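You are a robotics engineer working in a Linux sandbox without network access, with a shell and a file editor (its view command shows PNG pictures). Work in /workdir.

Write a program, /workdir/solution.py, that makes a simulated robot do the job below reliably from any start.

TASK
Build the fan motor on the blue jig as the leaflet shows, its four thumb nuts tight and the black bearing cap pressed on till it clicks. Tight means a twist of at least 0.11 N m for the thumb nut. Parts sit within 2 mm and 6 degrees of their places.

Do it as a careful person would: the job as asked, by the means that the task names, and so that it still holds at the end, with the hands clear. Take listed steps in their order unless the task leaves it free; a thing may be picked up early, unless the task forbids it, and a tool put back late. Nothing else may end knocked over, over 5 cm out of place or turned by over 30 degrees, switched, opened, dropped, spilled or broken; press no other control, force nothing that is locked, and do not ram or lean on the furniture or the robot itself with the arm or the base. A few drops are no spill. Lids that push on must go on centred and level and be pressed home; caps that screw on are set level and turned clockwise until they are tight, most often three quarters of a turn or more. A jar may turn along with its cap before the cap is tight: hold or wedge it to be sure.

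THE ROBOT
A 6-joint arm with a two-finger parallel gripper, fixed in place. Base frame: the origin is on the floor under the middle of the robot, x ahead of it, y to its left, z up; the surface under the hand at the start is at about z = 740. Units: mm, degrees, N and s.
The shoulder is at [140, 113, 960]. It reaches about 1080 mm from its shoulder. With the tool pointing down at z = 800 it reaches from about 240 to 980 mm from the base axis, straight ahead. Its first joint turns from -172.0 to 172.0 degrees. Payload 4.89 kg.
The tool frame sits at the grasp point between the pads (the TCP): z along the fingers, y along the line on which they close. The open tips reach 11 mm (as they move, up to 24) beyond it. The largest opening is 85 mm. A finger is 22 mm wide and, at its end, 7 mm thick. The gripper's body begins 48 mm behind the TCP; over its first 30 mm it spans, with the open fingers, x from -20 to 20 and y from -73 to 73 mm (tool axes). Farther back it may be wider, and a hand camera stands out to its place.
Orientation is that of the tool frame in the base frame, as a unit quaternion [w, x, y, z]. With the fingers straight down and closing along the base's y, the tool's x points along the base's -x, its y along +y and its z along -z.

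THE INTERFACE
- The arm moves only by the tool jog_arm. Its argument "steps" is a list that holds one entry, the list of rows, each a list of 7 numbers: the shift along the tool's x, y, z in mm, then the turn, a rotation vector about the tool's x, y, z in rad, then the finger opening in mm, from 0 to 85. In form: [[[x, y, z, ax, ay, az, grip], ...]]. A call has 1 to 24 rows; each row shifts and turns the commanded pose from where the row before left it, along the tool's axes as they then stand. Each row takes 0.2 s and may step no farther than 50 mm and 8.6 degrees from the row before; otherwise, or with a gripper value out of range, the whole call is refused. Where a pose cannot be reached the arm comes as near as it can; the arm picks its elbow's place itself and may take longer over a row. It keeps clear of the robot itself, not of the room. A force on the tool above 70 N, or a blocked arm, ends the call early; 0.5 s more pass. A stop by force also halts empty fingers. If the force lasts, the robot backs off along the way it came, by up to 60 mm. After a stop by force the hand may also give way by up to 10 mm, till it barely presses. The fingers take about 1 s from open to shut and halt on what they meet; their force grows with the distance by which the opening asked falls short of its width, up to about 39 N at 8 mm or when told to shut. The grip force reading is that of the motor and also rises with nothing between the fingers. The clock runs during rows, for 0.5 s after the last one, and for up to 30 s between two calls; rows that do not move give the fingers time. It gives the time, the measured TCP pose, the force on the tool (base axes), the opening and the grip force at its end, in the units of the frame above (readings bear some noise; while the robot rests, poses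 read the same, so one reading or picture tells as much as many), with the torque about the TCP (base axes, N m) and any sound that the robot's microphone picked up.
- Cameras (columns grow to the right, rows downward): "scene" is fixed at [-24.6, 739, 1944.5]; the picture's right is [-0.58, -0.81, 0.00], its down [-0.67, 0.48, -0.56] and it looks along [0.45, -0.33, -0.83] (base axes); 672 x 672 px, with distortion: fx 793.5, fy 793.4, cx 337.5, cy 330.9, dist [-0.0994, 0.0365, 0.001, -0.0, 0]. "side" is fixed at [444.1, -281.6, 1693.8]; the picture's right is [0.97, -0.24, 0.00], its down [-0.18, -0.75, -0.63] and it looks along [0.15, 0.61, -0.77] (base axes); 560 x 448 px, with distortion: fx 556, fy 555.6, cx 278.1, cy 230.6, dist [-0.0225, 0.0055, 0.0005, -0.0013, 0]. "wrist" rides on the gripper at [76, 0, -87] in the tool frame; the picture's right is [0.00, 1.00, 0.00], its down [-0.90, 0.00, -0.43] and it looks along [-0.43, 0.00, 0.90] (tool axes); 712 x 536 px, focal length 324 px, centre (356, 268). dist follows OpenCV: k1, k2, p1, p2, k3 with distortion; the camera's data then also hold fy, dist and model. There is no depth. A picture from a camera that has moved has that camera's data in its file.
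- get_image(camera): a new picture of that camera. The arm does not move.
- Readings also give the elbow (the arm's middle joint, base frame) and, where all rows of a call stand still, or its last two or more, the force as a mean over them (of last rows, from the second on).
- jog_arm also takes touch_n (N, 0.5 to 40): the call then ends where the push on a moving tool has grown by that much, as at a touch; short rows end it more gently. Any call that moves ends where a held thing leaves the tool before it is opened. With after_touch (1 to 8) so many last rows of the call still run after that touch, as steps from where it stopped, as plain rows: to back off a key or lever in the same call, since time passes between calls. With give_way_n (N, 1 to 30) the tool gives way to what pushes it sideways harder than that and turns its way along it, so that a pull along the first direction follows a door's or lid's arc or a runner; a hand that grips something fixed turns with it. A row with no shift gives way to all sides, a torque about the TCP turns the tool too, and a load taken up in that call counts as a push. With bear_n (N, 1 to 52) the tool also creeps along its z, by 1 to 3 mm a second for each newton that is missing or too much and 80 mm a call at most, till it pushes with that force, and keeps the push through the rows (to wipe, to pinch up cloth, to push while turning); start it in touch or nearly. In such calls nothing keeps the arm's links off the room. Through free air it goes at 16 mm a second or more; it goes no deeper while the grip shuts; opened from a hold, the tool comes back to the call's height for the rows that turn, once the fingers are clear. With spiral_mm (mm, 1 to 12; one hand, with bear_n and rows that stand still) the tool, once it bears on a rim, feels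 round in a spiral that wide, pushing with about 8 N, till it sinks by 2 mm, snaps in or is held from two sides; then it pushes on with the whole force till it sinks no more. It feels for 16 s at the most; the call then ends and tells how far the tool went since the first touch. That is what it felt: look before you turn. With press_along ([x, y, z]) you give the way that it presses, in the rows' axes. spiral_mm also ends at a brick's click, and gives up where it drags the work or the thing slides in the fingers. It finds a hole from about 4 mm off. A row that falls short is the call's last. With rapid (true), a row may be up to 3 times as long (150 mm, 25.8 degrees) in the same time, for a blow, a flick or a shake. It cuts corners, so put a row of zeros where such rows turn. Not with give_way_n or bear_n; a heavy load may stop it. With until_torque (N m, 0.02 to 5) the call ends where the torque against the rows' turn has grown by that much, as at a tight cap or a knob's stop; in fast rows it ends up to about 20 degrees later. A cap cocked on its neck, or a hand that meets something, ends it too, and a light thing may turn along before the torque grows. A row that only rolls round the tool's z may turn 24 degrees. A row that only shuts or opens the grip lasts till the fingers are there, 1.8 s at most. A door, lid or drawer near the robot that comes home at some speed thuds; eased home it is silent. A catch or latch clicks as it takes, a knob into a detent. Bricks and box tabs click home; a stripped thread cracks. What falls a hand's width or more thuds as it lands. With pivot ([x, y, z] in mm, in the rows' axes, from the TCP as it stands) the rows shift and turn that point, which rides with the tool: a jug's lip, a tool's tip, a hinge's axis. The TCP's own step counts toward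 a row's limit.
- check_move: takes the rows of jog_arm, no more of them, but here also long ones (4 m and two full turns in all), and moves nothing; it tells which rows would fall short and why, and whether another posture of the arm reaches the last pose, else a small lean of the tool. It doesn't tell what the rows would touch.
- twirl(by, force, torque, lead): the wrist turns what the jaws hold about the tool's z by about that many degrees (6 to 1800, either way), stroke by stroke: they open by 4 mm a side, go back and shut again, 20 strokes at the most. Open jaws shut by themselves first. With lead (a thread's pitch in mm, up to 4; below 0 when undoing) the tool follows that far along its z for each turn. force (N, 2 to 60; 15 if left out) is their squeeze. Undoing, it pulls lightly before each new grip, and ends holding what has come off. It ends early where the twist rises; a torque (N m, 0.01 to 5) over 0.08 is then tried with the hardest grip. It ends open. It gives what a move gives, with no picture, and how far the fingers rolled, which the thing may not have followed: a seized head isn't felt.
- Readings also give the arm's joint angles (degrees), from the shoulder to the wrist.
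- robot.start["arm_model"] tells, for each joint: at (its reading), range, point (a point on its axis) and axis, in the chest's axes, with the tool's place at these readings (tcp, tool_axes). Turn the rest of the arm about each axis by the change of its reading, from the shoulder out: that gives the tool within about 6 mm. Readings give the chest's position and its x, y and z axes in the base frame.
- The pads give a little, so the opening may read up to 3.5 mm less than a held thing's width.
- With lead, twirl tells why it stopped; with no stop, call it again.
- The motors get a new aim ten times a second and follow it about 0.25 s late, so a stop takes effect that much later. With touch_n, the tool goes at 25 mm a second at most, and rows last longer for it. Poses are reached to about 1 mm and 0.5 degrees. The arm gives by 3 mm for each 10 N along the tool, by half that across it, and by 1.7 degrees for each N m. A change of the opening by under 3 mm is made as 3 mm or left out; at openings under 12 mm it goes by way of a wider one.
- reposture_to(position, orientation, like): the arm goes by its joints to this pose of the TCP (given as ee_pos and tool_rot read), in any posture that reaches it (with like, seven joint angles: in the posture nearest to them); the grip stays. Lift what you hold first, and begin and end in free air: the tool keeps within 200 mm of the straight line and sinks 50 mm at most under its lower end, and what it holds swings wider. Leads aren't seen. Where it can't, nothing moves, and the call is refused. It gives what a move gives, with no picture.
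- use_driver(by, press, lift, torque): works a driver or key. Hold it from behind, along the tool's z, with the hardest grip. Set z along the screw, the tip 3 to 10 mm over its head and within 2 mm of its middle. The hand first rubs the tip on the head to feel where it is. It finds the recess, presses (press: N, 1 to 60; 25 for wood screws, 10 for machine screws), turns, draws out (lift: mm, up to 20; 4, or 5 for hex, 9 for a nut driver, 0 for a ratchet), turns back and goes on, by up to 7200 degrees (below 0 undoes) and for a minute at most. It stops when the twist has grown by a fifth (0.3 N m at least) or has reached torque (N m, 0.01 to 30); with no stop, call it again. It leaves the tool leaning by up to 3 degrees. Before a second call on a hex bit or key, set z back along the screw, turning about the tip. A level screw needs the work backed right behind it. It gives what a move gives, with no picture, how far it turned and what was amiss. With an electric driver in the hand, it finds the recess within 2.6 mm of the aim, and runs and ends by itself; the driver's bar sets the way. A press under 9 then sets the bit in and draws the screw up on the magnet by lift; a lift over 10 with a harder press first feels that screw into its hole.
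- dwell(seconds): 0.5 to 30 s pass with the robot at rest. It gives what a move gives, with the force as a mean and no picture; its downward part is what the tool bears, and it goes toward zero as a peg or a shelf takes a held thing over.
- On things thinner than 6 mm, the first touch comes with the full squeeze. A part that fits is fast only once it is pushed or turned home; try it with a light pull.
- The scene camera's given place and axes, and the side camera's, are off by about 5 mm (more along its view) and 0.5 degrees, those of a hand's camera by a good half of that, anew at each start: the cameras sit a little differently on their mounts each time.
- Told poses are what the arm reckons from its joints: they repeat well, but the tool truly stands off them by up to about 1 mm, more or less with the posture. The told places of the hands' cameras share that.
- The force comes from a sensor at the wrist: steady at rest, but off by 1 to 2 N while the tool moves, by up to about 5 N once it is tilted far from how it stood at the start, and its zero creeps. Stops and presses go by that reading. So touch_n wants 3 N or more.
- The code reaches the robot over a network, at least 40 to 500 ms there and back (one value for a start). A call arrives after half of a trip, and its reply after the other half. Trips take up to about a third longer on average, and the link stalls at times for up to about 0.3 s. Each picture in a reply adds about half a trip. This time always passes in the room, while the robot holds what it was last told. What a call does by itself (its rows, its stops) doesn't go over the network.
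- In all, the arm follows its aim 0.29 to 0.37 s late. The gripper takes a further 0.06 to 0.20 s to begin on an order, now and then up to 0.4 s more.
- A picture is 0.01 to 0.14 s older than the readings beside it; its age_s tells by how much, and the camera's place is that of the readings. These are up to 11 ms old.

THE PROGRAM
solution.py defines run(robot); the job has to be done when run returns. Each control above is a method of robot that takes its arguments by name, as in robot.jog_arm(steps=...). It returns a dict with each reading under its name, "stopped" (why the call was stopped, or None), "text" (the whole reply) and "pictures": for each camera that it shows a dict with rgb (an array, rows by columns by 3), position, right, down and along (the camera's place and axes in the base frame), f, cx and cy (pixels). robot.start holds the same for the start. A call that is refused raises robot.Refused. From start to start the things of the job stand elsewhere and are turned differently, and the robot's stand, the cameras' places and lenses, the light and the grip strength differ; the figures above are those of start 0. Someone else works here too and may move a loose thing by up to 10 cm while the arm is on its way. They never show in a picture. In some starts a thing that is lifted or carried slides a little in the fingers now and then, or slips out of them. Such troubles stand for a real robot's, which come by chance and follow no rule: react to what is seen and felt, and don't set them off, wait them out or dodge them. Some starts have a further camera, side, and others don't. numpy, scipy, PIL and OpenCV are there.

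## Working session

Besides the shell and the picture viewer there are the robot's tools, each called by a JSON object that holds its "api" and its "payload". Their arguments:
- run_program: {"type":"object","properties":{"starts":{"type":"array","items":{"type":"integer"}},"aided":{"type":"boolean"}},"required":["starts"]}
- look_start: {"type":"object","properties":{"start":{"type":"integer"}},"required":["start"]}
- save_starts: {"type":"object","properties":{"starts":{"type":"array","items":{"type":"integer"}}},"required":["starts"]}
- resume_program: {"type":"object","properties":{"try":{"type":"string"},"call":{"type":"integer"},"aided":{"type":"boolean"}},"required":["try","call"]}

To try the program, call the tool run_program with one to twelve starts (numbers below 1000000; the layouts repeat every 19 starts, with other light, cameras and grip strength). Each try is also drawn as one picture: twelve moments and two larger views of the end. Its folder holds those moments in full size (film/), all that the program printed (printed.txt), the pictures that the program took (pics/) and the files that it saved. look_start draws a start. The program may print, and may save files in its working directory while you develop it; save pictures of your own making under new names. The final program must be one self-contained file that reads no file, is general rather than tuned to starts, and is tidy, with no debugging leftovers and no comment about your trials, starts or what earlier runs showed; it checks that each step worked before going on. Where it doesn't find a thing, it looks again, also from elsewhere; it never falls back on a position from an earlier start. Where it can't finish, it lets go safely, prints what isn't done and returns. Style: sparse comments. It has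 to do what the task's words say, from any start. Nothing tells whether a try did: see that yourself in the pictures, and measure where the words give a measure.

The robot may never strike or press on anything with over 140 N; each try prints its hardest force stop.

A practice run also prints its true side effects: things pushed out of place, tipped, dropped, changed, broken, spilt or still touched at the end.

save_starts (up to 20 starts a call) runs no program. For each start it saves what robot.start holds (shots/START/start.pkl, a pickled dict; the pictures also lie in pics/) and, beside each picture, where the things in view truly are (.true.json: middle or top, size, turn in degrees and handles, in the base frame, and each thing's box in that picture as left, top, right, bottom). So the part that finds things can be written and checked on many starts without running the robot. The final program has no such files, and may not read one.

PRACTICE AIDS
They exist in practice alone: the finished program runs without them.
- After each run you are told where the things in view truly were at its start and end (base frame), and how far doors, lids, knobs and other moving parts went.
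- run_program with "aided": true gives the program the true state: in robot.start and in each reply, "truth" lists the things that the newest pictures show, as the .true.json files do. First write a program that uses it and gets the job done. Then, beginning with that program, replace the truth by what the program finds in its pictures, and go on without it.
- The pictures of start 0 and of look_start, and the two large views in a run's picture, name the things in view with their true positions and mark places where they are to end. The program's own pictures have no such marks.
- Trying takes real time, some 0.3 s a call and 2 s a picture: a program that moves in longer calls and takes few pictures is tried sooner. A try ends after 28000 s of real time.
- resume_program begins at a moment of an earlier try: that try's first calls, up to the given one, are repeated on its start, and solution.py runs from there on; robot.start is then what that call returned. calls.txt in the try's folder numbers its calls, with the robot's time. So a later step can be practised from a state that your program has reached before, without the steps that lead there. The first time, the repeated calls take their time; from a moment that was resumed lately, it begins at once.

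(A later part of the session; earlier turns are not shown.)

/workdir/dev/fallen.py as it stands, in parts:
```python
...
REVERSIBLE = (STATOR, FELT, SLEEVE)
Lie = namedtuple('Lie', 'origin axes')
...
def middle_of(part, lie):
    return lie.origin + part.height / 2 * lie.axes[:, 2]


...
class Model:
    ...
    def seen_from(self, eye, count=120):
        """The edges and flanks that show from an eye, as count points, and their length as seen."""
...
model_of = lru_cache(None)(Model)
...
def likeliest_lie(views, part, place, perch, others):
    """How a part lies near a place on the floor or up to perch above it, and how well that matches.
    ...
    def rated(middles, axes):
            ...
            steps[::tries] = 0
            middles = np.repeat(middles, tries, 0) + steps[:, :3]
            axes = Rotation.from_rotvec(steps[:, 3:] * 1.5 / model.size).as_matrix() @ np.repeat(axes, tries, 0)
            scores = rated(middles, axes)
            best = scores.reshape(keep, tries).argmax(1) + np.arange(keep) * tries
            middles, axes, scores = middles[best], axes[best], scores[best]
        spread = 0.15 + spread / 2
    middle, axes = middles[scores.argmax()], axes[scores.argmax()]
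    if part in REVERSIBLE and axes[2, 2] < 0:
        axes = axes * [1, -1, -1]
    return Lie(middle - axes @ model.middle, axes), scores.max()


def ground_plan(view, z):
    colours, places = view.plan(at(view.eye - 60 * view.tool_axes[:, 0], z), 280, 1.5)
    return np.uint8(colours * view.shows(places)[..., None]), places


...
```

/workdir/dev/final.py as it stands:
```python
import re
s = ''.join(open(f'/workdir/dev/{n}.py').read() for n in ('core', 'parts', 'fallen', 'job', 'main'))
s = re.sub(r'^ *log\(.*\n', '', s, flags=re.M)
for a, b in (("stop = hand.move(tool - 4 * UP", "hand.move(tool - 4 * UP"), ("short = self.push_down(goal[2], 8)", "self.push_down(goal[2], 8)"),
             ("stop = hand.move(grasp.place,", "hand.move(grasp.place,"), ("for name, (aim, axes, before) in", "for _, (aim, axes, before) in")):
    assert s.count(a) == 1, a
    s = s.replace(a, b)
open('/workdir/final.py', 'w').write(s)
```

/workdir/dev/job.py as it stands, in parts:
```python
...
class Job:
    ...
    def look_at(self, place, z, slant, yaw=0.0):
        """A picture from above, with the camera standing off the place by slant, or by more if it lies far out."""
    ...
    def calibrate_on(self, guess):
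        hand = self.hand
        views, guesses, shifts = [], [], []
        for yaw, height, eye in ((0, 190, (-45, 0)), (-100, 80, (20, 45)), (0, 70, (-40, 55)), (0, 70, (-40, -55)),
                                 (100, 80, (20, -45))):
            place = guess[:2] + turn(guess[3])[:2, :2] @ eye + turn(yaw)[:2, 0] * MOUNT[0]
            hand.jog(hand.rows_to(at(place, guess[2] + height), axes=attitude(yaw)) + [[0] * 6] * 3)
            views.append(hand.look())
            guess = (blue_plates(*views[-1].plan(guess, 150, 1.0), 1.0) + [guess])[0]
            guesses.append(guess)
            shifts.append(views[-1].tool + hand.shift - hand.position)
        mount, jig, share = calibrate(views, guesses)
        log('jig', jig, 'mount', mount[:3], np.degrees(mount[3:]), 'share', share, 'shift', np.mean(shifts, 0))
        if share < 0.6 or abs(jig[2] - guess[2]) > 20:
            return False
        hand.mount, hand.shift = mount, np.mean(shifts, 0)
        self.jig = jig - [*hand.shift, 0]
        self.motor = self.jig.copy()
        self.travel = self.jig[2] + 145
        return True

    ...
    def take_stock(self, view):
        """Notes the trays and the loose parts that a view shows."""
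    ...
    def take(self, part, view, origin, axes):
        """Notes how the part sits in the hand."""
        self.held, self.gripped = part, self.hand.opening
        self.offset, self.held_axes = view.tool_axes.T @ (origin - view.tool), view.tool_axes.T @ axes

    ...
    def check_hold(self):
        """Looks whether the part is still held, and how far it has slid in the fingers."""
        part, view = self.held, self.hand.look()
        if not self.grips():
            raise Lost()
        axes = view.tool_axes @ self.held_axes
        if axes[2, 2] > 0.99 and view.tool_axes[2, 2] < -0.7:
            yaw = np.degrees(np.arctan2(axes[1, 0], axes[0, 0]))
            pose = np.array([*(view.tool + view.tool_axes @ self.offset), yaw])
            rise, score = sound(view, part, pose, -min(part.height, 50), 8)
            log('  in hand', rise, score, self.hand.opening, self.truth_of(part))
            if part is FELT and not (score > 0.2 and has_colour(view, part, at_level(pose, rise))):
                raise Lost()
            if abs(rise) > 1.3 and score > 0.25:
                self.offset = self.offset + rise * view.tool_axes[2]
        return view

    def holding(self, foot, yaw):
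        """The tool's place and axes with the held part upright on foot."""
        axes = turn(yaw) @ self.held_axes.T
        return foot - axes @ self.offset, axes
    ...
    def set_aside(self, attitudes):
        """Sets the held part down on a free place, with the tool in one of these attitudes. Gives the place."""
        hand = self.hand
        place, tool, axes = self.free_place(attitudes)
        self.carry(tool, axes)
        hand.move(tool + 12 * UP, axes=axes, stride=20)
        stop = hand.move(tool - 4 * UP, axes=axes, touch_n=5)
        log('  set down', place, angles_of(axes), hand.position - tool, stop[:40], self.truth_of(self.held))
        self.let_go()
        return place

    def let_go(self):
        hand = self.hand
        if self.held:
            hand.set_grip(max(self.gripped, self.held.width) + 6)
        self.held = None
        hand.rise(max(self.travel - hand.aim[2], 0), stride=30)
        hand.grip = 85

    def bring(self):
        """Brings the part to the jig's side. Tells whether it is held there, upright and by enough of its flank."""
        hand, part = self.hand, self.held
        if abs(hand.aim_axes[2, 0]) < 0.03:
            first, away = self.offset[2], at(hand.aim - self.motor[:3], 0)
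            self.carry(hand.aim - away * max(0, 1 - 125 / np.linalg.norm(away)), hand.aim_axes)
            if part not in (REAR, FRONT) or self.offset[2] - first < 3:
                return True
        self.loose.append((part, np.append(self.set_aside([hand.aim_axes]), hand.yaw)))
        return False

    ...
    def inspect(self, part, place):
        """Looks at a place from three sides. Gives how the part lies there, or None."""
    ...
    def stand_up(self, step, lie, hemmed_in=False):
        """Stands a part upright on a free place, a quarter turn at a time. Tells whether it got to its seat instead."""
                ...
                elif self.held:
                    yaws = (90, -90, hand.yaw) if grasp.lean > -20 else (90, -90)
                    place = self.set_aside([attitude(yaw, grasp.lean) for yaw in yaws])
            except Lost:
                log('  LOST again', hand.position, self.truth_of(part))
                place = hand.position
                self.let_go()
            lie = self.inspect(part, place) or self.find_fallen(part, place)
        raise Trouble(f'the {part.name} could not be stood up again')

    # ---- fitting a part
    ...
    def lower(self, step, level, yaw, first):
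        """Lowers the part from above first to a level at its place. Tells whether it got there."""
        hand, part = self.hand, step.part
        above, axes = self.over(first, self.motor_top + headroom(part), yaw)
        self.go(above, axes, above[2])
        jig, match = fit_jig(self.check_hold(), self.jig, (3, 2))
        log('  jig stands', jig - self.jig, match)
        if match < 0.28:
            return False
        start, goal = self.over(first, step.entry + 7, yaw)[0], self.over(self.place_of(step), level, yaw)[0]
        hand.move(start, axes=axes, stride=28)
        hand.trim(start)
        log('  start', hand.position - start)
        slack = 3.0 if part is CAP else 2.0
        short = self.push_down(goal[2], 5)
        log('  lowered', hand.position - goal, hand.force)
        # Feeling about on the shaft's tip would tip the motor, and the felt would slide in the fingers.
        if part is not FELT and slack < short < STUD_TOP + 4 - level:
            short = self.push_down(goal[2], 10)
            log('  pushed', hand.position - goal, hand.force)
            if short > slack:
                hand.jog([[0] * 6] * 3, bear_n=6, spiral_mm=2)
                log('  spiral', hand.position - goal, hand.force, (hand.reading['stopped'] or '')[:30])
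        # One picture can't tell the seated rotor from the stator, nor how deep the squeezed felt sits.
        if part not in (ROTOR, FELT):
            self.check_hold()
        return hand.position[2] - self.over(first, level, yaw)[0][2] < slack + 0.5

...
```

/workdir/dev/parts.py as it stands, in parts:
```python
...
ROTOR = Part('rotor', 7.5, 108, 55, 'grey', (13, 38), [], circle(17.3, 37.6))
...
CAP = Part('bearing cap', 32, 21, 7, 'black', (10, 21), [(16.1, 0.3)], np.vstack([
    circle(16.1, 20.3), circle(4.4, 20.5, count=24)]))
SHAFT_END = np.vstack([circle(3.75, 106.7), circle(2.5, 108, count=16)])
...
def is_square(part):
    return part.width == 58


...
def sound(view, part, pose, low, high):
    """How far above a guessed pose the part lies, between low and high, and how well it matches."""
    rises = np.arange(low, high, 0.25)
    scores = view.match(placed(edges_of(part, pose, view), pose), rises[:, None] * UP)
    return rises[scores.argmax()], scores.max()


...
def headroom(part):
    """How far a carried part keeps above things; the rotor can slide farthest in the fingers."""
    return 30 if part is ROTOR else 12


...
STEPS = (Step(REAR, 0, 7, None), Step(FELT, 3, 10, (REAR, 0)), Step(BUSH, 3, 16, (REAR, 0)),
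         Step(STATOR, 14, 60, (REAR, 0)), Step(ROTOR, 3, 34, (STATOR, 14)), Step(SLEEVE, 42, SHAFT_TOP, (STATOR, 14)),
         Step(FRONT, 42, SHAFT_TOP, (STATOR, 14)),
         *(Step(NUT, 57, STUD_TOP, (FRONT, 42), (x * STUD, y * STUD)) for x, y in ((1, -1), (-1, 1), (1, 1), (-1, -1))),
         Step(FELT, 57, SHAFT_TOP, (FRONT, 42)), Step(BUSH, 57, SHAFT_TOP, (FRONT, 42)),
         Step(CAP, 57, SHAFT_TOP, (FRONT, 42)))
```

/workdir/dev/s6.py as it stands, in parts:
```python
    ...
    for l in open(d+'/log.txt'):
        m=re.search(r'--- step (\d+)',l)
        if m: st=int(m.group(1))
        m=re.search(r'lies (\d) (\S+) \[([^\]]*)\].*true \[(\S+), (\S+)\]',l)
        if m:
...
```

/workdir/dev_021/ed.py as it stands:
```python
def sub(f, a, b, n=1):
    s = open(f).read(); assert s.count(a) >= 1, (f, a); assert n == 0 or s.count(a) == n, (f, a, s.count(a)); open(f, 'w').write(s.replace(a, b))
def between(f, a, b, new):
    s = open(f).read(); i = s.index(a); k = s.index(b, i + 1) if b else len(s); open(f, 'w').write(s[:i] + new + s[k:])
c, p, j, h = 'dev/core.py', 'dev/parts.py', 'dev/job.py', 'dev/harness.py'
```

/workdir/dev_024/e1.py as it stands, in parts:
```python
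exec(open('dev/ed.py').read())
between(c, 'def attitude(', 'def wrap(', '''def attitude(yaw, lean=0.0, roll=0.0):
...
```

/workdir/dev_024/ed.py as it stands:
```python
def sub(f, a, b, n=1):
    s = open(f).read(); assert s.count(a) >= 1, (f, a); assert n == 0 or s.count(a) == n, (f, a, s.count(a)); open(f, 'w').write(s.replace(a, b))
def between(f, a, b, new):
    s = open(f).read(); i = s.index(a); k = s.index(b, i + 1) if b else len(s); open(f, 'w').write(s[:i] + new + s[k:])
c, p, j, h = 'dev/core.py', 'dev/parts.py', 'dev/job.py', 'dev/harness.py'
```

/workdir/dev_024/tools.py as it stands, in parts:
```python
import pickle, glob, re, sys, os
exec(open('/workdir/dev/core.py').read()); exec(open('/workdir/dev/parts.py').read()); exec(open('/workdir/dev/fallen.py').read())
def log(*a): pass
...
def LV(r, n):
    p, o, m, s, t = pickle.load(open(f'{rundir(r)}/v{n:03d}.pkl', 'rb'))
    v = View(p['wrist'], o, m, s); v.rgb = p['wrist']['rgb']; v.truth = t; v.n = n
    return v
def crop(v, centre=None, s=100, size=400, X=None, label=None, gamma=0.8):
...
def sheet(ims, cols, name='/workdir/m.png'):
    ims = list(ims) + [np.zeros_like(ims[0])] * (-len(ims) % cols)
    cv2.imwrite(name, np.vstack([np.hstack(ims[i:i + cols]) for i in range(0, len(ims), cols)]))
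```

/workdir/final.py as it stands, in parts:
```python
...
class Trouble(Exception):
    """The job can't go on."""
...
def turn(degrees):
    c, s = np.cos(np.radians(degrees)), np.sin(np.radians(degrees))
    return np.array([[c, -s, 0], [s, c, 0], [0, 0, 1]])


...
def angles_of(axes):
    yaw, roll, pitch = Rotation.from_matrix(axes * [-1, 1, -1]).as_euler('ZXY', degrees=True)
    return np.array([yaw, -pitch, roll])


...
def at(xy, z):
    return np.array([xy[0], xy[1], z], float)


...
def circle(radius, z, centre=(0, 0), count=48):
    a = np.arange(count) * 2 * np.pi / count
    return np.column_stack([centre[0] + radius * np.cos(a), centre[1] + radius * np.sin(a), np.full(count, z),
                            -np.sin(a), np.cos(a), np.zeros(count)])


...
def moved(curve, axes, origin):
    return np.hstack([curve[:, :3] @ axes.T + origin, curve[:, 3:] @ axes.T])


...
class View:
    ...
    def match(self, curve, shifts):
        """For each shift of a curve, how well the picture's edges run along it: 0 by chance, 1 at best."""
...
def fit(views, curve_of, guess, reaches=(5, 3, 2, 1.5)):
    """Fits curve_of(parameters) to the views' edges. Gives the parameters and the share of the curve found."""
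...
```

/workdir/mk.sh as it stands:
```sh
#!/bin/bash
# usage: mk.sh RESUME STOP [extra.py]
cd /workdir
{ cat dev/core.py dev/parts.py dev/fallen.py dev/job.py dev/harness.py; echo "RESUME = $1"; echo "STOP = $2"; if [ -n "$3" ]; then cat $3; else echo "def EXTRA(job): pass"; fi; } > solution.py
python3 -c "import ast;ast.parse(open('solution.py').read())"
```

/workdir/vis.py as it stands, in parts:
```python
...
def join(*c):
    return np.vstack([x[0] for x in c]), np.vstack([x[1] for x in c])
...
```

```bash
cd /workdir; f(){ awk "/--- step $2 /,/--- step $(($2+1)) /" runs/029_start$1/log.txt | grep -v -E "stock|carry at|free place|jig stands" | sed 's/  */ /g;s/\[np.*//' | cut -c1-140; }; f 107 4; f 105 5;  f 105 0
```

```text
--- step 4 call 117 t 155.3
<119> jig [0.06 0.02 0. 0.13] 0.83 
 motor [ 0.3 -0.68 14. 0.28] 0.76
rotor above [706.68 20.5 744.9 0. ] 0.98 [true [706.0, 20.0] foot -14.6 yaw -90.0 tilt 0]
<124> down [-0. -0. 0.] 21.5 [ 0.21 -0.32 0. 0. ] 0.65 
<126> gripped 7.4 35.4 [ 0.17 -0.09 80.06] 0.84
<128> in hand -31.75 0.57 7.4 [true [689.0, 141.0] foot -7.6 yaw -104.0 tilt 5]
<130> in hand -1.25 0.54 7.4 [true [672.0, 265.0] foot 84.4 yaw -104.0 tilt 5]
 start [-0.06 -0.03 -0.22]
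 lowered [ 0.24 0.07 37.18] [ 0.1 -0.2 0.6]
 pushed [ 0.24 0.07 37.18] [ 0.5 -0.1 0.9]
 spiral [ 0.44 -0.03 36.28] [-1.8 0.8 5.5] 
<137> in hand -1.5 0.64 7.4 [true [745.0, 266.0] foot 68.4 yaw -102.0 tilt 5]
 jig [-0.35 -0.02 0. -0.06] 0.82 
 motor [ 0.92 -0.64 14. 0.32] 0.78
<139> in hand 0.0 0.61 7.4 [true [672.0, 264.0] foot 84.4 yaw -102.0 tilt 5]
 start [-0.03 1.05 -0.02]
 lowered [ 0.27 0.95 34.88] [-0.5 -0.4 0. ]
 pushed [ 0.47 0.55 34.88] [ 0. -0.4 0.9]
 spiral [-0.03 -0.15 33.78] [-1.7 0.5 7.1] 
<147> in hand 1.75 0.63 7.4 [true [745.0, 267.0] foot 70.4 yaw -102.0 tilt 6]
 jig [ 0.41 -0.13 0. -0.01] 0.82 
 motor [ 0.99 -0.54 14. 0.38] 0.82
<149> in hand -0.5 0.62 7.4 [true [673.0, 264.0] foot 82.4 yaw -102.0 tilt 6]
 start [ 0.34 -0.14 -0.07]
 lowered [ 0. -0.53 35.93] [-0.1 1. 0.1]
 pushed [-0.1 -0.23 35.83] [-0.1 0.8 0.7]
 spiral [-1.1 -0.53 34.83] [-0.4 0. 3.1] 
<156> in hand -6.75 0.74 7.4 [true [743.0, 267.0] foot 66.4 yaw -102.0 tilt 4]
 jig [ 0.01 0.21 0. -0.03] 0.81 
 motor [ 0.96 -0.92 14. 0.16] 0.83
<158> in hand 0.25 0.71 7.4 [true [672.0, 264.0] foot 88.4 yaw -103.0 tilt 4]
 start [ 0.35 -0.06 -0.02]
 lowered [0.54 0.54 4.78] [-0.1 0.2 -0.6]
 pushed [1.74 0.64 4.58] [0.9 0.2 0.5]
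 spiral [0.24 1.34 3.78] [0. 0.2 3. ] 
<165> in hand -4.75 0.65 7.4 [true [742.0, 266.0] foot 75.4 yaw -104.0 tilt 1]
 jig [-0.2 -0.05 0. 0.06] 0.8 
 motor [-0.04 -0.98 14. -0.18] 0.76
<167> in hand -2.25 0.69 7.4 [true [667.0, 265.0] foot 94.4 yaw -104.0 tilt 1]
 start [ 0.7 0.23 -0.32]
 lowered [ 0.05 0.8 -3.32] [ 0.5 0.3 -1.3]
<173><175><177> seated [0.5 0.5 0. ] 0.55 3 [true [670.0, 265.0] foot 2.4 yaw -104.0 tilt 0]
--- step 5 call 177 t 286.1
--- step 5 call 172 t 229.1
<174> jig [-0.07 -0.1 0. 0.08] 0.89 
 motor [ 1.24 0.01 14. 0.26] 0.83
 shaft [0. 0. 0.] 0.86
spacer sleeve above [705.84 132.17 743.84 0. ] 0.97 [true [706.0, 132.0] foot -13.5 yaw -90.0 tilt 0]
<179> down [-0. -0. 0.] 29 [ 0.34 -0.16 0. 0. ] 0.85 
<181> gripped 14.8 43.1 [-0.21 0.07 27.11] 0.61
<183> in hand 0.0 0.69 14.8 [true [694.0, 192.0] foot 18.5 yaw -90.0 tilt 0]
<185> in hand -0.25 0.67 14.8 [true [670.0, 315.0] foot 123.5 yaw -89.0 tilt 0]
 start [0.21 0.34 0.05]
 lowered [ 0.11 0.24 39.05] [ 0.1 -0.4 0.5]
<188> in hand 2.25 0.28 14.8 [true [671.0, 315.0] foot 81.5 yaw -67.0 tilt 5]
<191> in hand 0.0 0.6 14.8 [true [744.0, 315.0] foot 124.5 yaw -67.0 tilt 5]
 jig [ 0.25 0.21 0. -0.05] 0.9 
 motor [ 1.09 -0.04 14. 0.29] 0.83
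 shaft [0.5 0.25 0. ] 0.83
<193> in hand 0.0 0.55 14.8 [true [672.0, 315.0] foot 121.5 yaw -67.0 tilt 5]
 start [-0.49 -0.27 -0.3 ]
 lowered [ 0.31 -0.02 2.1 ] [ 0. -0.2 1.4]
 pushed [0.41 0.08 1.9 ] [0. 0. 1.3]
<197> in hand -0.5 0.35 14.8 [true [672.0, 315.0] foot 42.5 yaw -67.0 tilt 2]
<201><203><205> seated [0.5 0. 1. ] 0.68 3 [true [672.0, 315.0] foot 42.5 yaw -67.0 tilt 0]
--- step 6 call 205 t 267.2
<18>--- step 0 call 18 t 33.0
<20> jig [-0.38 0.01 0. -0. ] 0.91 
 motor [0. 0. 0. 0.] 0.91
rear end shield above [591.38 514.61 743.84 5.87] 0.96 [true [591.0, 514.0] foot -13.5 yaw -84.0 tilt 0]
<25> down [ 5.87 -0. 0. ] 72 [0.55 0.15 0. 0.01] 0.58 
<27> gripped 58.0 42.4 [-0.75 0.26 27.05] 0.53
<29> in hand -7.0 0.52 57.6 [true [624.0, 432.0] foot 10.5 yaw -83.0 tilt 0]
<31> in hand 0.25 0.54 57.6 [true [608.0, 507.0] foot 17.5 yaw -83.0 tilt 0]
 set down [609.62 507.03 743.84] [ 5.86 0.02 -0. ] [0.83 0.89 0.06] stopped in row 1: the force on the tool [true [609.0, 508.0] foot -13.5 
<37> jig [ 0.04 0.05 0. -0.01] 0.91 
 motor [0. 0. 0. 0.] 0.91
rear end shield above [609.35 507.72 743.84 6.66] 0.97 [true [609.0, 508.0] foot -13.5 yaw -83.0 tilt 0]
<42> down [ 6.66 -0. 0. ] 72 [ 0.29 0.13 0. -0.17] 0.66 
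<44> gripped 58.0 41.9 [-0.51 0.37 27.07] 0.56
<46> in hand -5.5 0.56 58.0 [true [632.0, 435.0] foot 11.5 yaw -84.0 tilt 0]
<48> in hand 0.0 0.55 58.0 [true [610.0, 506.0] foot 17.5 yaw -84.0 tilt 0]
 set down [609.66 507.08 743.84] [ 6.62 -0.02 0. ] [ 0.99 -0.56 0.47] stopped in row 1: the force on the tool [true [610.0, 506.0] foot -13.
<54> jig [ 0.26 -0.01 0. -0.01] 0.9 
 motor [0. 0. 0. 0.] 0.9
rear end shield above [609.92 506.4 743.84 6.34] 0.96 [true [610.0, 506.0] foot -13.5 yaw -84.0 tilt 0]
<59> down [ 6.34 -0. 0. ] 72 [ 0.41 0.12 0. -0.06] 0.57 
<61> gripped 58.0 41.4 [-1.13 0.14 26.81] 0.53
<63> in hand -0.25 0.44 58.0 [true [632.0, 435.0] foot 17.5 yaw -84.0 tilt 0]
<65> in hand 0.0 0.48 58.0 [true [668.0, 316.0] foot 18.5 yaw -90.0 tilt 0]
 start [-0.29 -0.22 -0.35]
 lowered [ 0.11 -0.42 5.55] [ 1.1 -0.1 0.2]
 pushed [0.71 0.28 0.25] [3.9 0.7 0.1]
<69> in hand 0.0 0.54 58.0 [true [670.0, 315.0] foot 0.5 yaw -90.0 tilt 0]
<73><75><77> seated [-0.5 0.5 1.5] 0.89 3 [true [670.0, 315.0] foot 0.5 yaw -90.0 tilt 0]
--- step 1 call 77 t 111.7
```

```bash
cd /workdir; cat > dev/s7.py <<'E'
exec(open('/workdir/dev/tools.py').read())
import time
def swing(view, curve):
    best=[]
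    tip = view.tool + view.tool_axes @ [0,0,18]
    slides=np.arange(-52,8,0.5)
    for tilt in np.arange(-12,12.1,0.5):
        axes = view.tool_axes @ Rotation.from_euler('y',180+tilt,degrees=True).as_matrix()
        origin = tip - 62*axes[:,2]
        sc=view.match(moved(curve,axes,origin),slides[:,None]*axes[:,2])
        best.append((sc.max(),tilt,slides[sc.argmax()],origin+slides[sc.argmax()]*axes[:,2]))
    return max(best,key=lambda b:b[0]),best[24]
ims=[]
for r,ns in (('029s107',(126,128,130,137,139,147,149,156,158,165,167)),):
  for n in ns:
    v=LV(r,n); t=[t for t in v.truth if t['name']=='rotor'][0]
    out=[]
    for curve in (ROTOR.outline, model_of(ROTOR).seen_from(np.array([-76,0,185.]))[0]):
        b,z=swing(v,curve); out.append(f"s {b[0]:.2f} tilt {b[1]} foot {b[3].round(1)} (level {z[0]:.2f})")
    print(n,' | '.join(out),'| true',t['centre'],t['foot_top_z'][0],t['tilt'])
    ims.append(crop(v,s=110,size=300))
sheet(ims[:10],5)
E
python3 dev/s7.py
```

```text
126 s 0.84 tilt 1.5 foot [705.4  20.3 745.5] (level 0.84) | s 0.61 tilt -0.5 foot [707.6  20.3 744. ] (level 0.58) | true [706.0, 20.0, 798.0] 744.0 0
128 s 0.70 tilt -2.5 foot [692.4 141.1 754.9] (level 0.60) | s 0.61 tilt -5.5 foot [698.4 141.1 747.8] (level 0.45) | true [689.0, 141.0, 807.0] 751.0 5
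130 s 0.65 tilt -2.0 foot [674.2 265.1 848.1] (level 0.53) | s 0.67 tilt -4.0 foot [677.9 265.1 844.3] (level 0.37) | true [672.0, 265.0, 899.0] 843.0 5
137 s 0.77 tilt -3.0 foot [748.3 267.  830.5] (level 0.65) | s 0.70 tilt -5.0 foot [752.6 267.1 822.7] (level 0.45) | true [745.0, 266.0, 882.0] 827.0 5
139 s 0.78 tilt -2.5 foot [675.4 264.8 847.9] (level 0.60) | s 0.74 tilt -4.0 foot [678.3 264.9 844.1] (level 0.37) | true [672.0, 264.0, 899.0] 843.0 5
147 s 0.70 tilt -2.5 foot [748.  266.9 835.2] (level 0.63) | s 0.66 tilt -4.5 foot [751.9 267.  830.4] (level 0.45) | true [745.0, 267.0, 884.0] 829.0 6
149 s 0.70 tilt -3.0 foot [677.  264.1 845.2] (level 0.61) | s 0.70 tilt -4.5 foot [679.9 264.2 842.4] (level 0.46) | true [673.0, 264.0, 897.0] 841.0 6
156 s 0.76 tilt -1.5 foot [746.  267.2 826.8] (level 0.74) | s 0.69 tilt -2.5 foot [747.9 267.2 824.9] (level 0.56) | true [743.0, 267.0, 880.0] 825.0 4
158 s 0.76 tilt -2.0 foot [676.  265.1 848.4] (level 0.71) | s 0.70 tilt -2.5 foot [677.  265.2 847.9] (level 0.50) | true [672.0, 264.0, 902.0] 847.0 4
165 s 0.71 tilt 1.5 foot [741.3 266.9 837.3] (level 0.67) | s 0.61 tilt -0.5 foot [745.  267.  829.8] (level 0.57) | true [742.0, 266.0, 889.0] 834.0 1
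167 s 0.76 tilt 1.5 foot [666.4 266.  854.4] (level 0.71) | s 0.66 tilt 0.5 foot [668.2 266.  851.9] (level 0.63) | true [667.0, 265.0, 907.0] 853.0 1
```

View /workdir/m.png

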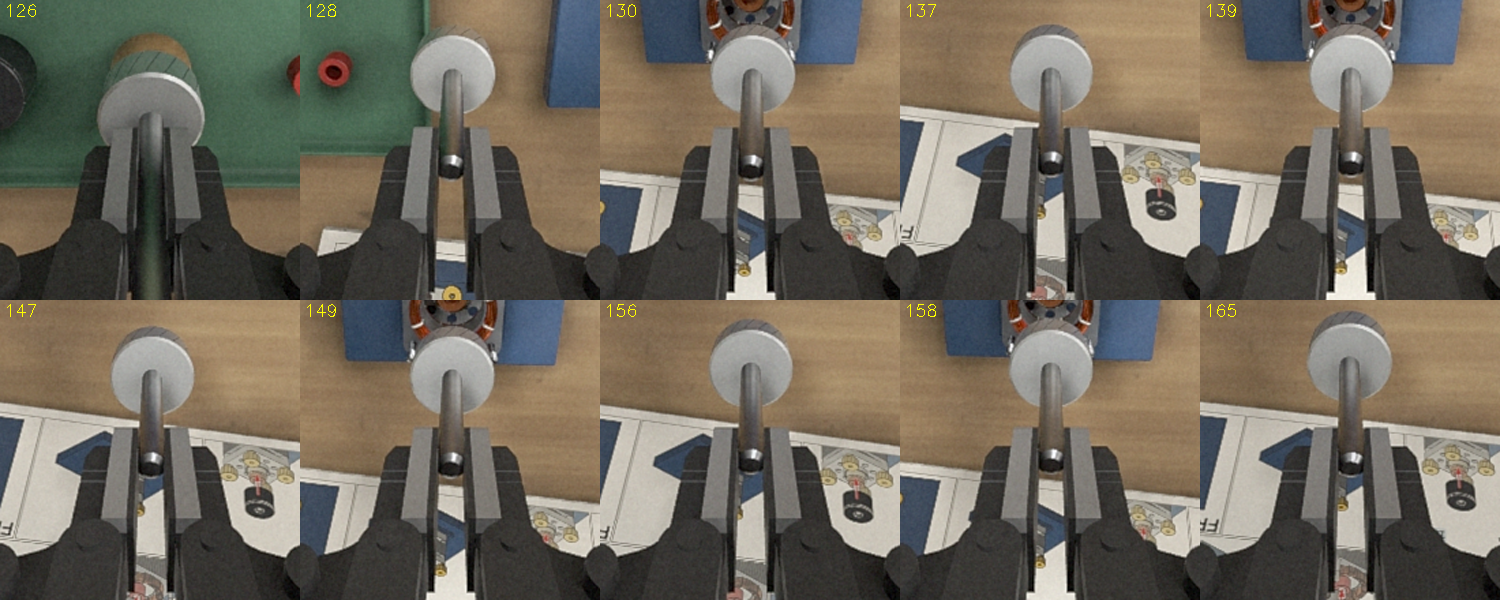

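```bash
cd /workdir; cat > /tmp/e.py <<'E'
exec(open('dev/ed.py').read())
f='dev/fallen.py'
sub(f, '''    if part in REVERSIBLE and axes[2, 2] < 0:
        axes = axes * [1, -1, -1]
    return Lie(middle - axes @ model.middle, axes), scores.max()
''', '''    # Something long and straight, like a tray's rim, matches just as well a little farther along.
    beside = rated(middle + circle(0.8 * model.size, 0, count=240)[:, :3], np.tile(axes, (240, 1, 1))).max()
    global BESIDE; BESIDE = scores.max(), beside
    if part in REVERSIBLE and axes[2, 2] < 0:
        axes = axes * [1, -1, -1]
    return Lie(middle - axes @ model.middle, axes), scores.max()
''')
E
python3 /tmp/e.py; cat > dev/s8.py <<'E'
exec(open('/workdir/dev/tools.py').read())
from multiprocessing import Pool
cases=[]
for d in sorted(glob.glob('runs/02[5689]_start*')):
    st=0; pics=[]; k=0
    for l in open(d+'/log.txt'):
        pics+=[int(n) for n in re.findall(r'<(\d+)>',l)]
        m=re.search(r'--- step (\d+)',l)
        if m: st=int(m.group(1)); k=0
        m=re.search(r'lies (\d) (\S+) \[([^\]]*)\].*true \[(\S+), (\S+)\]',l)
        if m and float(m.group(2))>0.4:
            mid=np.array(m.group(3).split(),float); t=np.array([m.group(4),m.group(5)],float)
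            k+=1
            if k<=5: cases.append((d[5:].replace('_start','s'),st,pics[-int(m.group(1)):],mid,np.linalg.norm(mid[:2]-t)<6))
def one(c):
    r,st,ns,mid,true=c
    part=STEPS[st].part
    try: likeliest_lie([LV(r,n) for n in ns],part,at(mid,740),20,np.zeros((0,4)))
    except Exception as e: return None
    return part.name.split()[-1] if not is_square(part) else part.name[:5],len(ns),true,BESIDE
import collections
R=collections.defaultdict(list)
with Pool(4) as p:
    for o in p.map(one,cases):
        if o: R[o[:3]].append((round(o[3][0]-o[3][1],2),round(o[3][0],2)))
for k in sorted(R): print(k,len(R[k]),' '.join(f'{a}/{b}' for a,b in sorted(R[k],reverse=not k[2])[:7]))
E
time OMP_NUM_THREADS=1 OPENBLAS_NUM_THREADS=1 python3 dev/s8.py
```

```text
('bush', 1, np.True_) 6 0.36/0.66 0.47/0.59 0.78/0.88 1.13/0.97 1.15/0.99 1.19/0.95
('bush', 3, np.True_) 10 0.23/0.43 0.23/0.43 0.36/0.51 0.57/0.52 0.85/0.84 0.98/0.83 0.99/0.83
('cap', 1, np.True_) 6 0.53/0.59 0.61/0.69 0.65/0.91 0.67/0.71 0.67/0.88 0.69/0.96
('cap', 3, np.False_) 5 0.04/0.48 0.03/0.47 0.02/0.47 0.02/0.46 0.01/0.43
('cap', 3, np.True_) 15 0.42/0.5 0.45/0.56 0.46/0.56 0.46/0.58 0.63/0.67 0.63/0.67 0.63/0.7
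('nut', 1, np.True_) 16 0.21/0.44 0.53/0.65 0.69/0.79 0.76/0.85 0.79/0.88 0.82/0.88 0.85/0.93
('nut', 3, np.True_) 34 0.24/0.22 0.4/0.51 0.4/0.55 0.41/0.56 0.6/0.62 0.79/0.83 0.82/0.76
('rear ', 1, np.True_) 8 0.6/0.72 0.62/0.69 0.62/0.72 0.63/0.78 0.67/0.75 0.69/0.79 0.78/0.91
('rear ', 3, np.True_) 15 0.66/0.78 0.68/0.82 0.68/0.82 0.69/0.75 0.69/0.77 0.69/0.8 0.69/0.83
('ring', 1, np.False_) 2 0.03/0.3 0.02/0.54
('ring', 1, np.True_) 5 0.77/0.98 0.83/0.95 0.92/0.99 0.95/1.07 1.04/1.12
('ring', 3, np.False_) 3 0.01/0.49 0.01/0.48 0.01/0.46
('ring', 3, np.True_) 6 0.93/1.01 0.95/1.06 0.96/1.0 0.96/1.04 0.98/1.03 0.99/1.07
('rotor', 1, np.False_) 2 0.26/0.49 0.16/0.49
('rotor', 1, np.True_) 8 0.51/0.65 0.54/0.75 0.55/0.76 0.58/0.74 0.63/0.75 0.68/0.82 0.71/0.82
('rotor', 3, np.True_) 9 0.55/0.68 0.55/0.69 0.58/0.71 0.62/0.73 0.65/0.74 0.66/0.75 0.67/0.73
('sleeve', 1, np.False_) 5 0.55/0.63 0.5/0.36 0.44/0.61 0.37/0.56 0.31/0.67
('sleeve', 3, np.True_) 4 1.01/0.98 1.07/0.97 1.08/0.99 1.11/0.97
real	4m27.328s
user	8m16.955s
sys	0m20.431s
```

```bash
cd /workdir; cat > /tmp/e.py <<'E'
exec(open('dev/ed.py').read())
f='dev/fallen.py'
sub(f, "    global BESIDE; BESIDE = scores.max(), beside\n", "")
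sub(f, "    return Lie(middle - axes @ model.middle, axes), scores.max()\n", '''    return Lie(middle - axes @ model.middle, axes), min(scores.max(), 4 * (scores.max() - beside))


def rotor_in_hand(view, lie):
    """How the rotor hangs in the fingers, in which it may have slid and swung since it hung as in lie."""
    curve = model_of(ROTOR).seen_from((view.eye - lie.origin) @ lie.axes)[0]
    pads = view.tool + 18 * view.tool_axes[:, 2]
    slides, found = np.arange(-52, 10, 0.5), []
    for angle in np.arange(-15, 15.1, 0.5):
        swing = Rotation.from_rotvec(np.radians(angle) * view.tool_axes[:, 1]).as_matrix()
        origin, axes = pads + swing @ (lie.origin - pads), swing @ lie.axes
        scores = view.match(moved(curve, axes, origin), slides[:, None] * axes[:, 2])
        found.append((Lie(origin + slides[scores.argmax()] * axes[:, 2], axes), scores.max() + 0.08 * (angle == 0)))
    return max(found, key=lambda item: item[1])
''')
E
python3 /tmp/e.py; cat > dev/s7.py <<'E'
exec(open('/workdir/dev/tools.py').read())
import time
for d in sorted(glob.glob('runs/029_start*')):
    t=open(d+'/log.txt').read(); seg=t[t.index('--- step 4 '):t.index('--- step 5 ')]
    r=d[5:].replace('_start','s')
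    n,off=re.search(r'<(\d+)>  gripped \S+ \S+ \[([^\]]*)\]',seg).groups()
    v=LV(r,int(n)); off=np.array(off.split(),float); held=v.tool_axes.T@turn(angles_of(v.tool_axes)[0])
    out=[]
    for n in re.findall(r'<(\d+)>  in hand',seg):
        v=LV(r,int(n)); t0=time.time()
        lie,s=rotor_in_hand(v,Lie(v.tool+v.tool_axes@off,v.tool_axes@held))
        tr=[t for t in v.truth if t['name']=='rotor'][0]
        off,held=v.tool_axes.T@(lie.origin-v.tool),v.tool_axes.T@lie.axes
        out.append(f"s{s:.2f} dz{lie.origin[2]-tr['foot_top_z'][0]:.1f} dx{middle_of(ROTOR,lie)[0]-tr['centre'][0]:.1f} t{np.degrees(np.arccos(min(1,lie.axes[2,2]))):.1f}/{tr['tilt']} z{off[2]:.0f}")
    print(r,' | '.join(out))
print(time.time()-t0)
E
python3 dev/s7.py
```

```text
029s100 s0.63 dz-0.2 dx0.5 t0.2/0 z79 | s0.73 dz-1.3 dx1.0 t1.2/0 z80
029s101 s0.64 dz3.3 dx0.8 t1.5/0 z75 | s0.69 dz-0.6 dx0.8 t1.3/0 z79
029s102 s0.64 dz0.7 dx-0.2 t0.0/0 z78 | s0.80 dz0.5 dx0.6 t0.0/0 z78
029s103 s0.76 dz0.6 dx0.2 t0.1/0 z78 | s0.75 dz1.0 dx0.5 t0.0/0 z78
029s104 s0.62 dz0.1 dx0.7 t0.0/0 z79 | s0.75 dz3.0 dx0.7 t1.5/0 z76
029s105 s0.70 dz0.4 dx-0.2 t0.3/0 z78 | s0.73 dz-0.8 dx0.5 t1.4/0 z80
029s106 s0.61 dz-0.7 dx-0.1 t1.5/0 z80 | s0.81 dz-1.4 dx0.7 t1.5/0 z80
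029s107 s0.59 dz-2.8 dx4.1 t5.2/5 z126 | s0.69 dz-3.5 dx3.6 t5.5/5 z126 | s0.76 dz-4.3 dx3.2 t5.3/5 z128 | s0.76 dz-4.3 dx4.1 t5.6/5 z128 | s0.73 dz-4.0 dx3.7 t5.6/6 z127 | s0.72 dz-3.5 dx3.7 t5.6/6 z127 | s0.70 dz-0.2 dx2.4 t2.3/4 z125 | s0.78 dz0.4 dx2.4 t2.4/4 z125 | s0.64 dz-4.3 dx2.7 t0.9/1 z128 | s0.73 dz-5.2 dx2.8 t0.9/1 z128
029s108 s0.68 dz0.8 dx0.2 t0.0/0 z78 | s0.71 dz-0.9 dx0.6 t1.5/0 z79
029s109 s0.74 dz0.9 dx0.7 t0.0/0 z79 | s0.72 dz-1.5 dx0.4 t0.0/0 z80
029s110 s0.68 dz0.0 dx0.3 t0.0/0 z79 | s0.78 dz0.5 dx0.6 t0.0/0 z78
029s111 s0.71 dz0.6 dx0.6 t0.0/0 z79 | s0.72 dz3.7 dx0.1 t0.9/0 z76
0.16261529922485352
```

```bash
cd /workdir; cat > dev/s7.py <<'E'
exec(open('/workdir/dev/tools.py').read())
def refine(view, lie):
    curve=np.vstack([ROTOR.outline,ROTOR.outline,SHAFT_END[:48]])
    def lie_of(v):
        axes=Rotation.from_rotvec(v[2]/50*view.tool_axes[:,1]).as_matrix()@lie.axes
        return axes, middle_of(ROTOR,lie)+view.tool_axes@[v[0],v[3],v[1]]-54*axes[:,2]
    vals,share=fit([view],lambda v: moved(curve,*lie_of(v)),[0,0,0,0],(3,2,1.5))
    a,o=lie_of(vals); return Lie(o,a)
for d in sorted(glob.glob('runs/029_start107')):
    t=open(d+'/log.txt').read(); seg=t[t.index('--- step 4 '):t.index('--- step 5 ')]
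    r=d[5:].replace('_start','s')
    n,off=re.search(r'<(\d+)>  gripped \S+ \S+ \[([^\]]*)\]',seg).groups()
    v=LV(r,int(n)); off=np.array(off.split(),float); held=v.tool_axes.T@turn(angles_of(v.tool_axes)[0])
    for n in re.findall(r'<(\d+)>  in hand',seg):
        v=LV(r,int(n))
        lie,s=rotor_in_hand(v,Lie(v.tool+v.tool_axes@off,v.tool_axes@held))
        tr=[t for t in v.truth if t['name']=='rotor'][0]
        l2=refine(v,lie)
        print(n,[f"dz{middle_of(ROTOR,l)[2]-tr['centre'][2]:.1f} dx{middle_of(ROTOR,l)[0]-tr['centre'][0]:.1f} top{np.degrees(l.axes[:2,2]).round(1)}/{tr['tilt']}" for l in (lie,l2)], tr['centre'], tr['foot_top_z'])
E
python3 dev/s7.py; grep -h -A4 "^rotor above" runs/02[0-4]*/log.txt runs/01*/log.txt 2>/dev/null | grep "in hand" | awk '{ if ($4+0 < -3) print }' | cut -c1-110 | head
```

```text
128 ['dz-5.0 dx4.1 top[-5.2  0.1]/5', 'dz1.4 dx0.6 top[-5.7  0.1]/5'] [689.0, 141.0, 807.0] [751.0, 863.0]
130 ['dz-0.4 dx1.8 top[-4. -0.]/5', 'dz1.2 dx0.5 top[-3.7 -0. ]/5'] [672.0, 265.0, 899.0] [843.0, 954.0]
137 ['dz-5.0 dx2.7 top[-4.8 -0.1]/5', 'dz1.4 dx-0.0 top[-5.7 -0.1]/5'] [745.0, 266.0, 882.0] [827.0, 938.0]
139 ['dz-0.2 dx2.1 top[-4.1 -0.1]/5', 'dz2.2 dx0.5 top[-4.1 -0.1]/5'] [672.0, 264.0, 899.0] [843.0, 954.0]
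147 ['dz0.7 dx2.2 top[-4.6  0. ]/6', 'dz3.5 dx0.4 top[-4.6  0. ]/6'] [745.0, 267.0, 884.0] [829.0, 940.0]
149 ['dz-0.4 dx2.3 top[-4.5 -0.4]/6', 'dz2.4 dx0.7 top[-4.3 -0.4]/6'] [673.0, 264.0, 897.0] [841.0, 953.0]
156 ['dz-1.3 dx2.4 top[-2.3 -0.1]/4', 'dz0.7 dx1.5 top[-1.7 -0.1]/4'] [743.0, 267.0, 880.0] [825.0, 935.0]
158 ['dz-0.7 dx2.4 top[-2.4 -0.1]/4', 'dz1.7 dx1.4 top[-1.9 -0.1]/4'] [672.0, 264.0, 902.0] [847.0, 958.0]
165 ['dz-0.8 dx1.8 top[ 0.1 -0.4]/1', 'dz2.5 dx0.0 top[ 0.4 -0.4]/1'] [742.0, 266.0, 889.0] [834.0, 943.0]
167 ['dz-1.2 dx1.9 top[ 0.1 -0.4]/1', 'dz2.0 dx0.1 top[-0.6 -0.4]/1'] [667.0, 265.0, 907.0] [853.0, 961.0]
```

```bash
cd /workdir; cat > /tmp/e.py <<'E'
exec(open('dev/ed.py').read())
f='dev/fallen.py'
between(f, "def rotor_in_hand(", "def ground_plan(", '''def hanging_rotor(view, lie):
    """How the rotor hangs by the end of its shaft, near a guess: there it can swing in the fingers."""
    curve = np.vstack([ROTOR.outline, SHAFT_END[:48:2]])

    def changed(swing, slide, x=0.0, y=0.0):
        axes = Rotation.from_rotvec(np.radians(swing) * view.tool_axes[:, 1]).as_matrix() @ lie.axes
        return Lie(lie.origin + 100 * lie.axes[:, 2] + (slide - 100) * axes[:, 2] + view.tool_axes @ [x, y, 0], axes)

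    def curve_of(values):
        return moved(curve, *changed(*values)[::-1])

    grid = list(product(np.arange(-15, 15.1, 0.5), np.arange(-25, 25.1)))
    scores = [view.match(curve_of(values), np.zeros(3))[0] for values in grid]
    return changed(*fit([view], curve_of, [*grid[np.argmax(scores)], 0, 0], (3, 2, 1.5))[0]) if max(scores) > 0.3 else lie


''')
sub(j, '''                self.offset = self.offset + rise * view.tool_axes[2]
        return view
''', '''                self.offset = self.offset + rise * view.tool_axes[2]
        if part is ROTOR and self.offset[2] > 95:
            self.take(part, view, *hanging_rotor(view, Lie(view.tool + view.tool_axes @ self.offset, axes)))
            log('  hanging', self.offset, self.held_axes[:, 2])
        return view
''')
sub(p, "return 30 if part is ROTOR else 12", "return 45 if part is ROTOR else 12")
sub(j, "slack = 3.0 if part is CAP else 2.0", "slack = {CAP: 3.0, ROTOR: 7.0}.get(part, 2.0)")
sub(j, "        if abs(hand.aim_axes[2, 0]) < 0.03:\n", "        if part is ROTOR or abs(hand.aim_axes[2, 0]) < 0.03:\n")
sub(j, '''        raise Trouble(f'the {part.name} could not be stood up again')
''', '''        return False
''')
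sub(j, '''                self.let_go()
                fitted = self.stand_up(step, self.inspect(part, pose), hemmed_in=True)
                self.take_stock(self.look_at(pose, self.travel + 35, 55))
''', '''                self.let_go()
                self.take_stock(self.look_at(pose, self.travel + 35, 55))
                stays = any(np.linalg.norm(other[:2] - pose[:2]) < 10 for _, other in self.loose)
                fitted = stays and self.stand_up(step, self.inspect(part, pose), hemmed_in=True)
''')
E
python3 /tmp/e.py; cat > dev/s7.py <<'E'
exec(open('/workdir/dev/tools.py').read())
import time
for d in sorted(glob.glob('runs/029_start107')):
    t=open(d+'/log.txt').read(); seg=t[t.index('--- step 4 '):t.index('--- step 5 ')]
    r=d[5:].replace('_start','s')
    n,off=re.search(r'<(\d+)>  gripped \S+ \S+ \[([^\]]*)\]',seg).groups()
    v=LV(r,int(n)); off=np.array(off.split(),float); held=v.tool_axes.T@turn(angles_of(v.tool_axes)[0])
    for n in re.findall(r'<(\d+)>  in hand',seg):
        v=LV(r,int(n)); t0=time.time()
        rise,s=sound(v,ROTOR,np.array([*(v.tool+v.tool_axes@off),0]),-50,8); off=off+rise*v.tool_axes[2]
        l=hanging_rotor(v,Lie(v.tool+v.tool_axes@off,v.tool_axes@held))
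        off,held=v.tool_axes.T@(l.origin-v.tool),v.tool_axes.T@l.axes
        tr=[t for t in v.truth if t['name']=='rotor'][0]
        print(n,rise,f"dz{middle_of(ROTOR,l)[2]-tr['centre'][2]:.1f} dx{middle_of(ROTOR,l)[0]-tr['centre'][0]:.1f} top{np.degrees(l.axes[:2,2]).round(1)}/{tr['tilt']}", round(time.time()-t0,1))
E
python3 dev/s7.py
```

```text
128 -31.75 dz1.3 dx0.6 top[-5.6  0.1]/5 0.4
130 -6.25 dz0.2 dx0.4 top[-5.6 -0. ]/5 0.4
137 -6.25 dz1.5 dx-0.0 top[-5.7 -0.1]/5 0.4
139 -6.75 dz0.4 dx0.8 top[-5.9 -0.1]/5 0.4
147 -4.75 dz1.8 dx0.6 top[-6.8 -0. ]/6 0.4
149 -7.25 dz0.9 dx0.7 top[-6.6 -0.4]/6 0.4
156 -11.75 dz0.6 dx1.0 top[-4.1 -0.2]/4 0.5
158 -3.5 dz1.0 dx1.2 top[-4.1 -0.1]/4 0.4
165 -8.25 dz1.1 dx0.0 top[-1.7 -0.4]/1 0.4
167 -3.0 dz1.2 dx0.1 top[-1.7 -0.4]/1 0.4
```

```bash
cd /workdir; python3 dev/final.py; awk 'length>120{print FILENAME":"FNR": "length}' final.py; rm -rf dev_029; cp -r dev dev_029; ./mk.sh None 99; df -h /workdir | tail -1; du -sh runs
```

```text
final.py:840: 122
/dev/vda        252G   15G   67G  18% /
14G	runs
```

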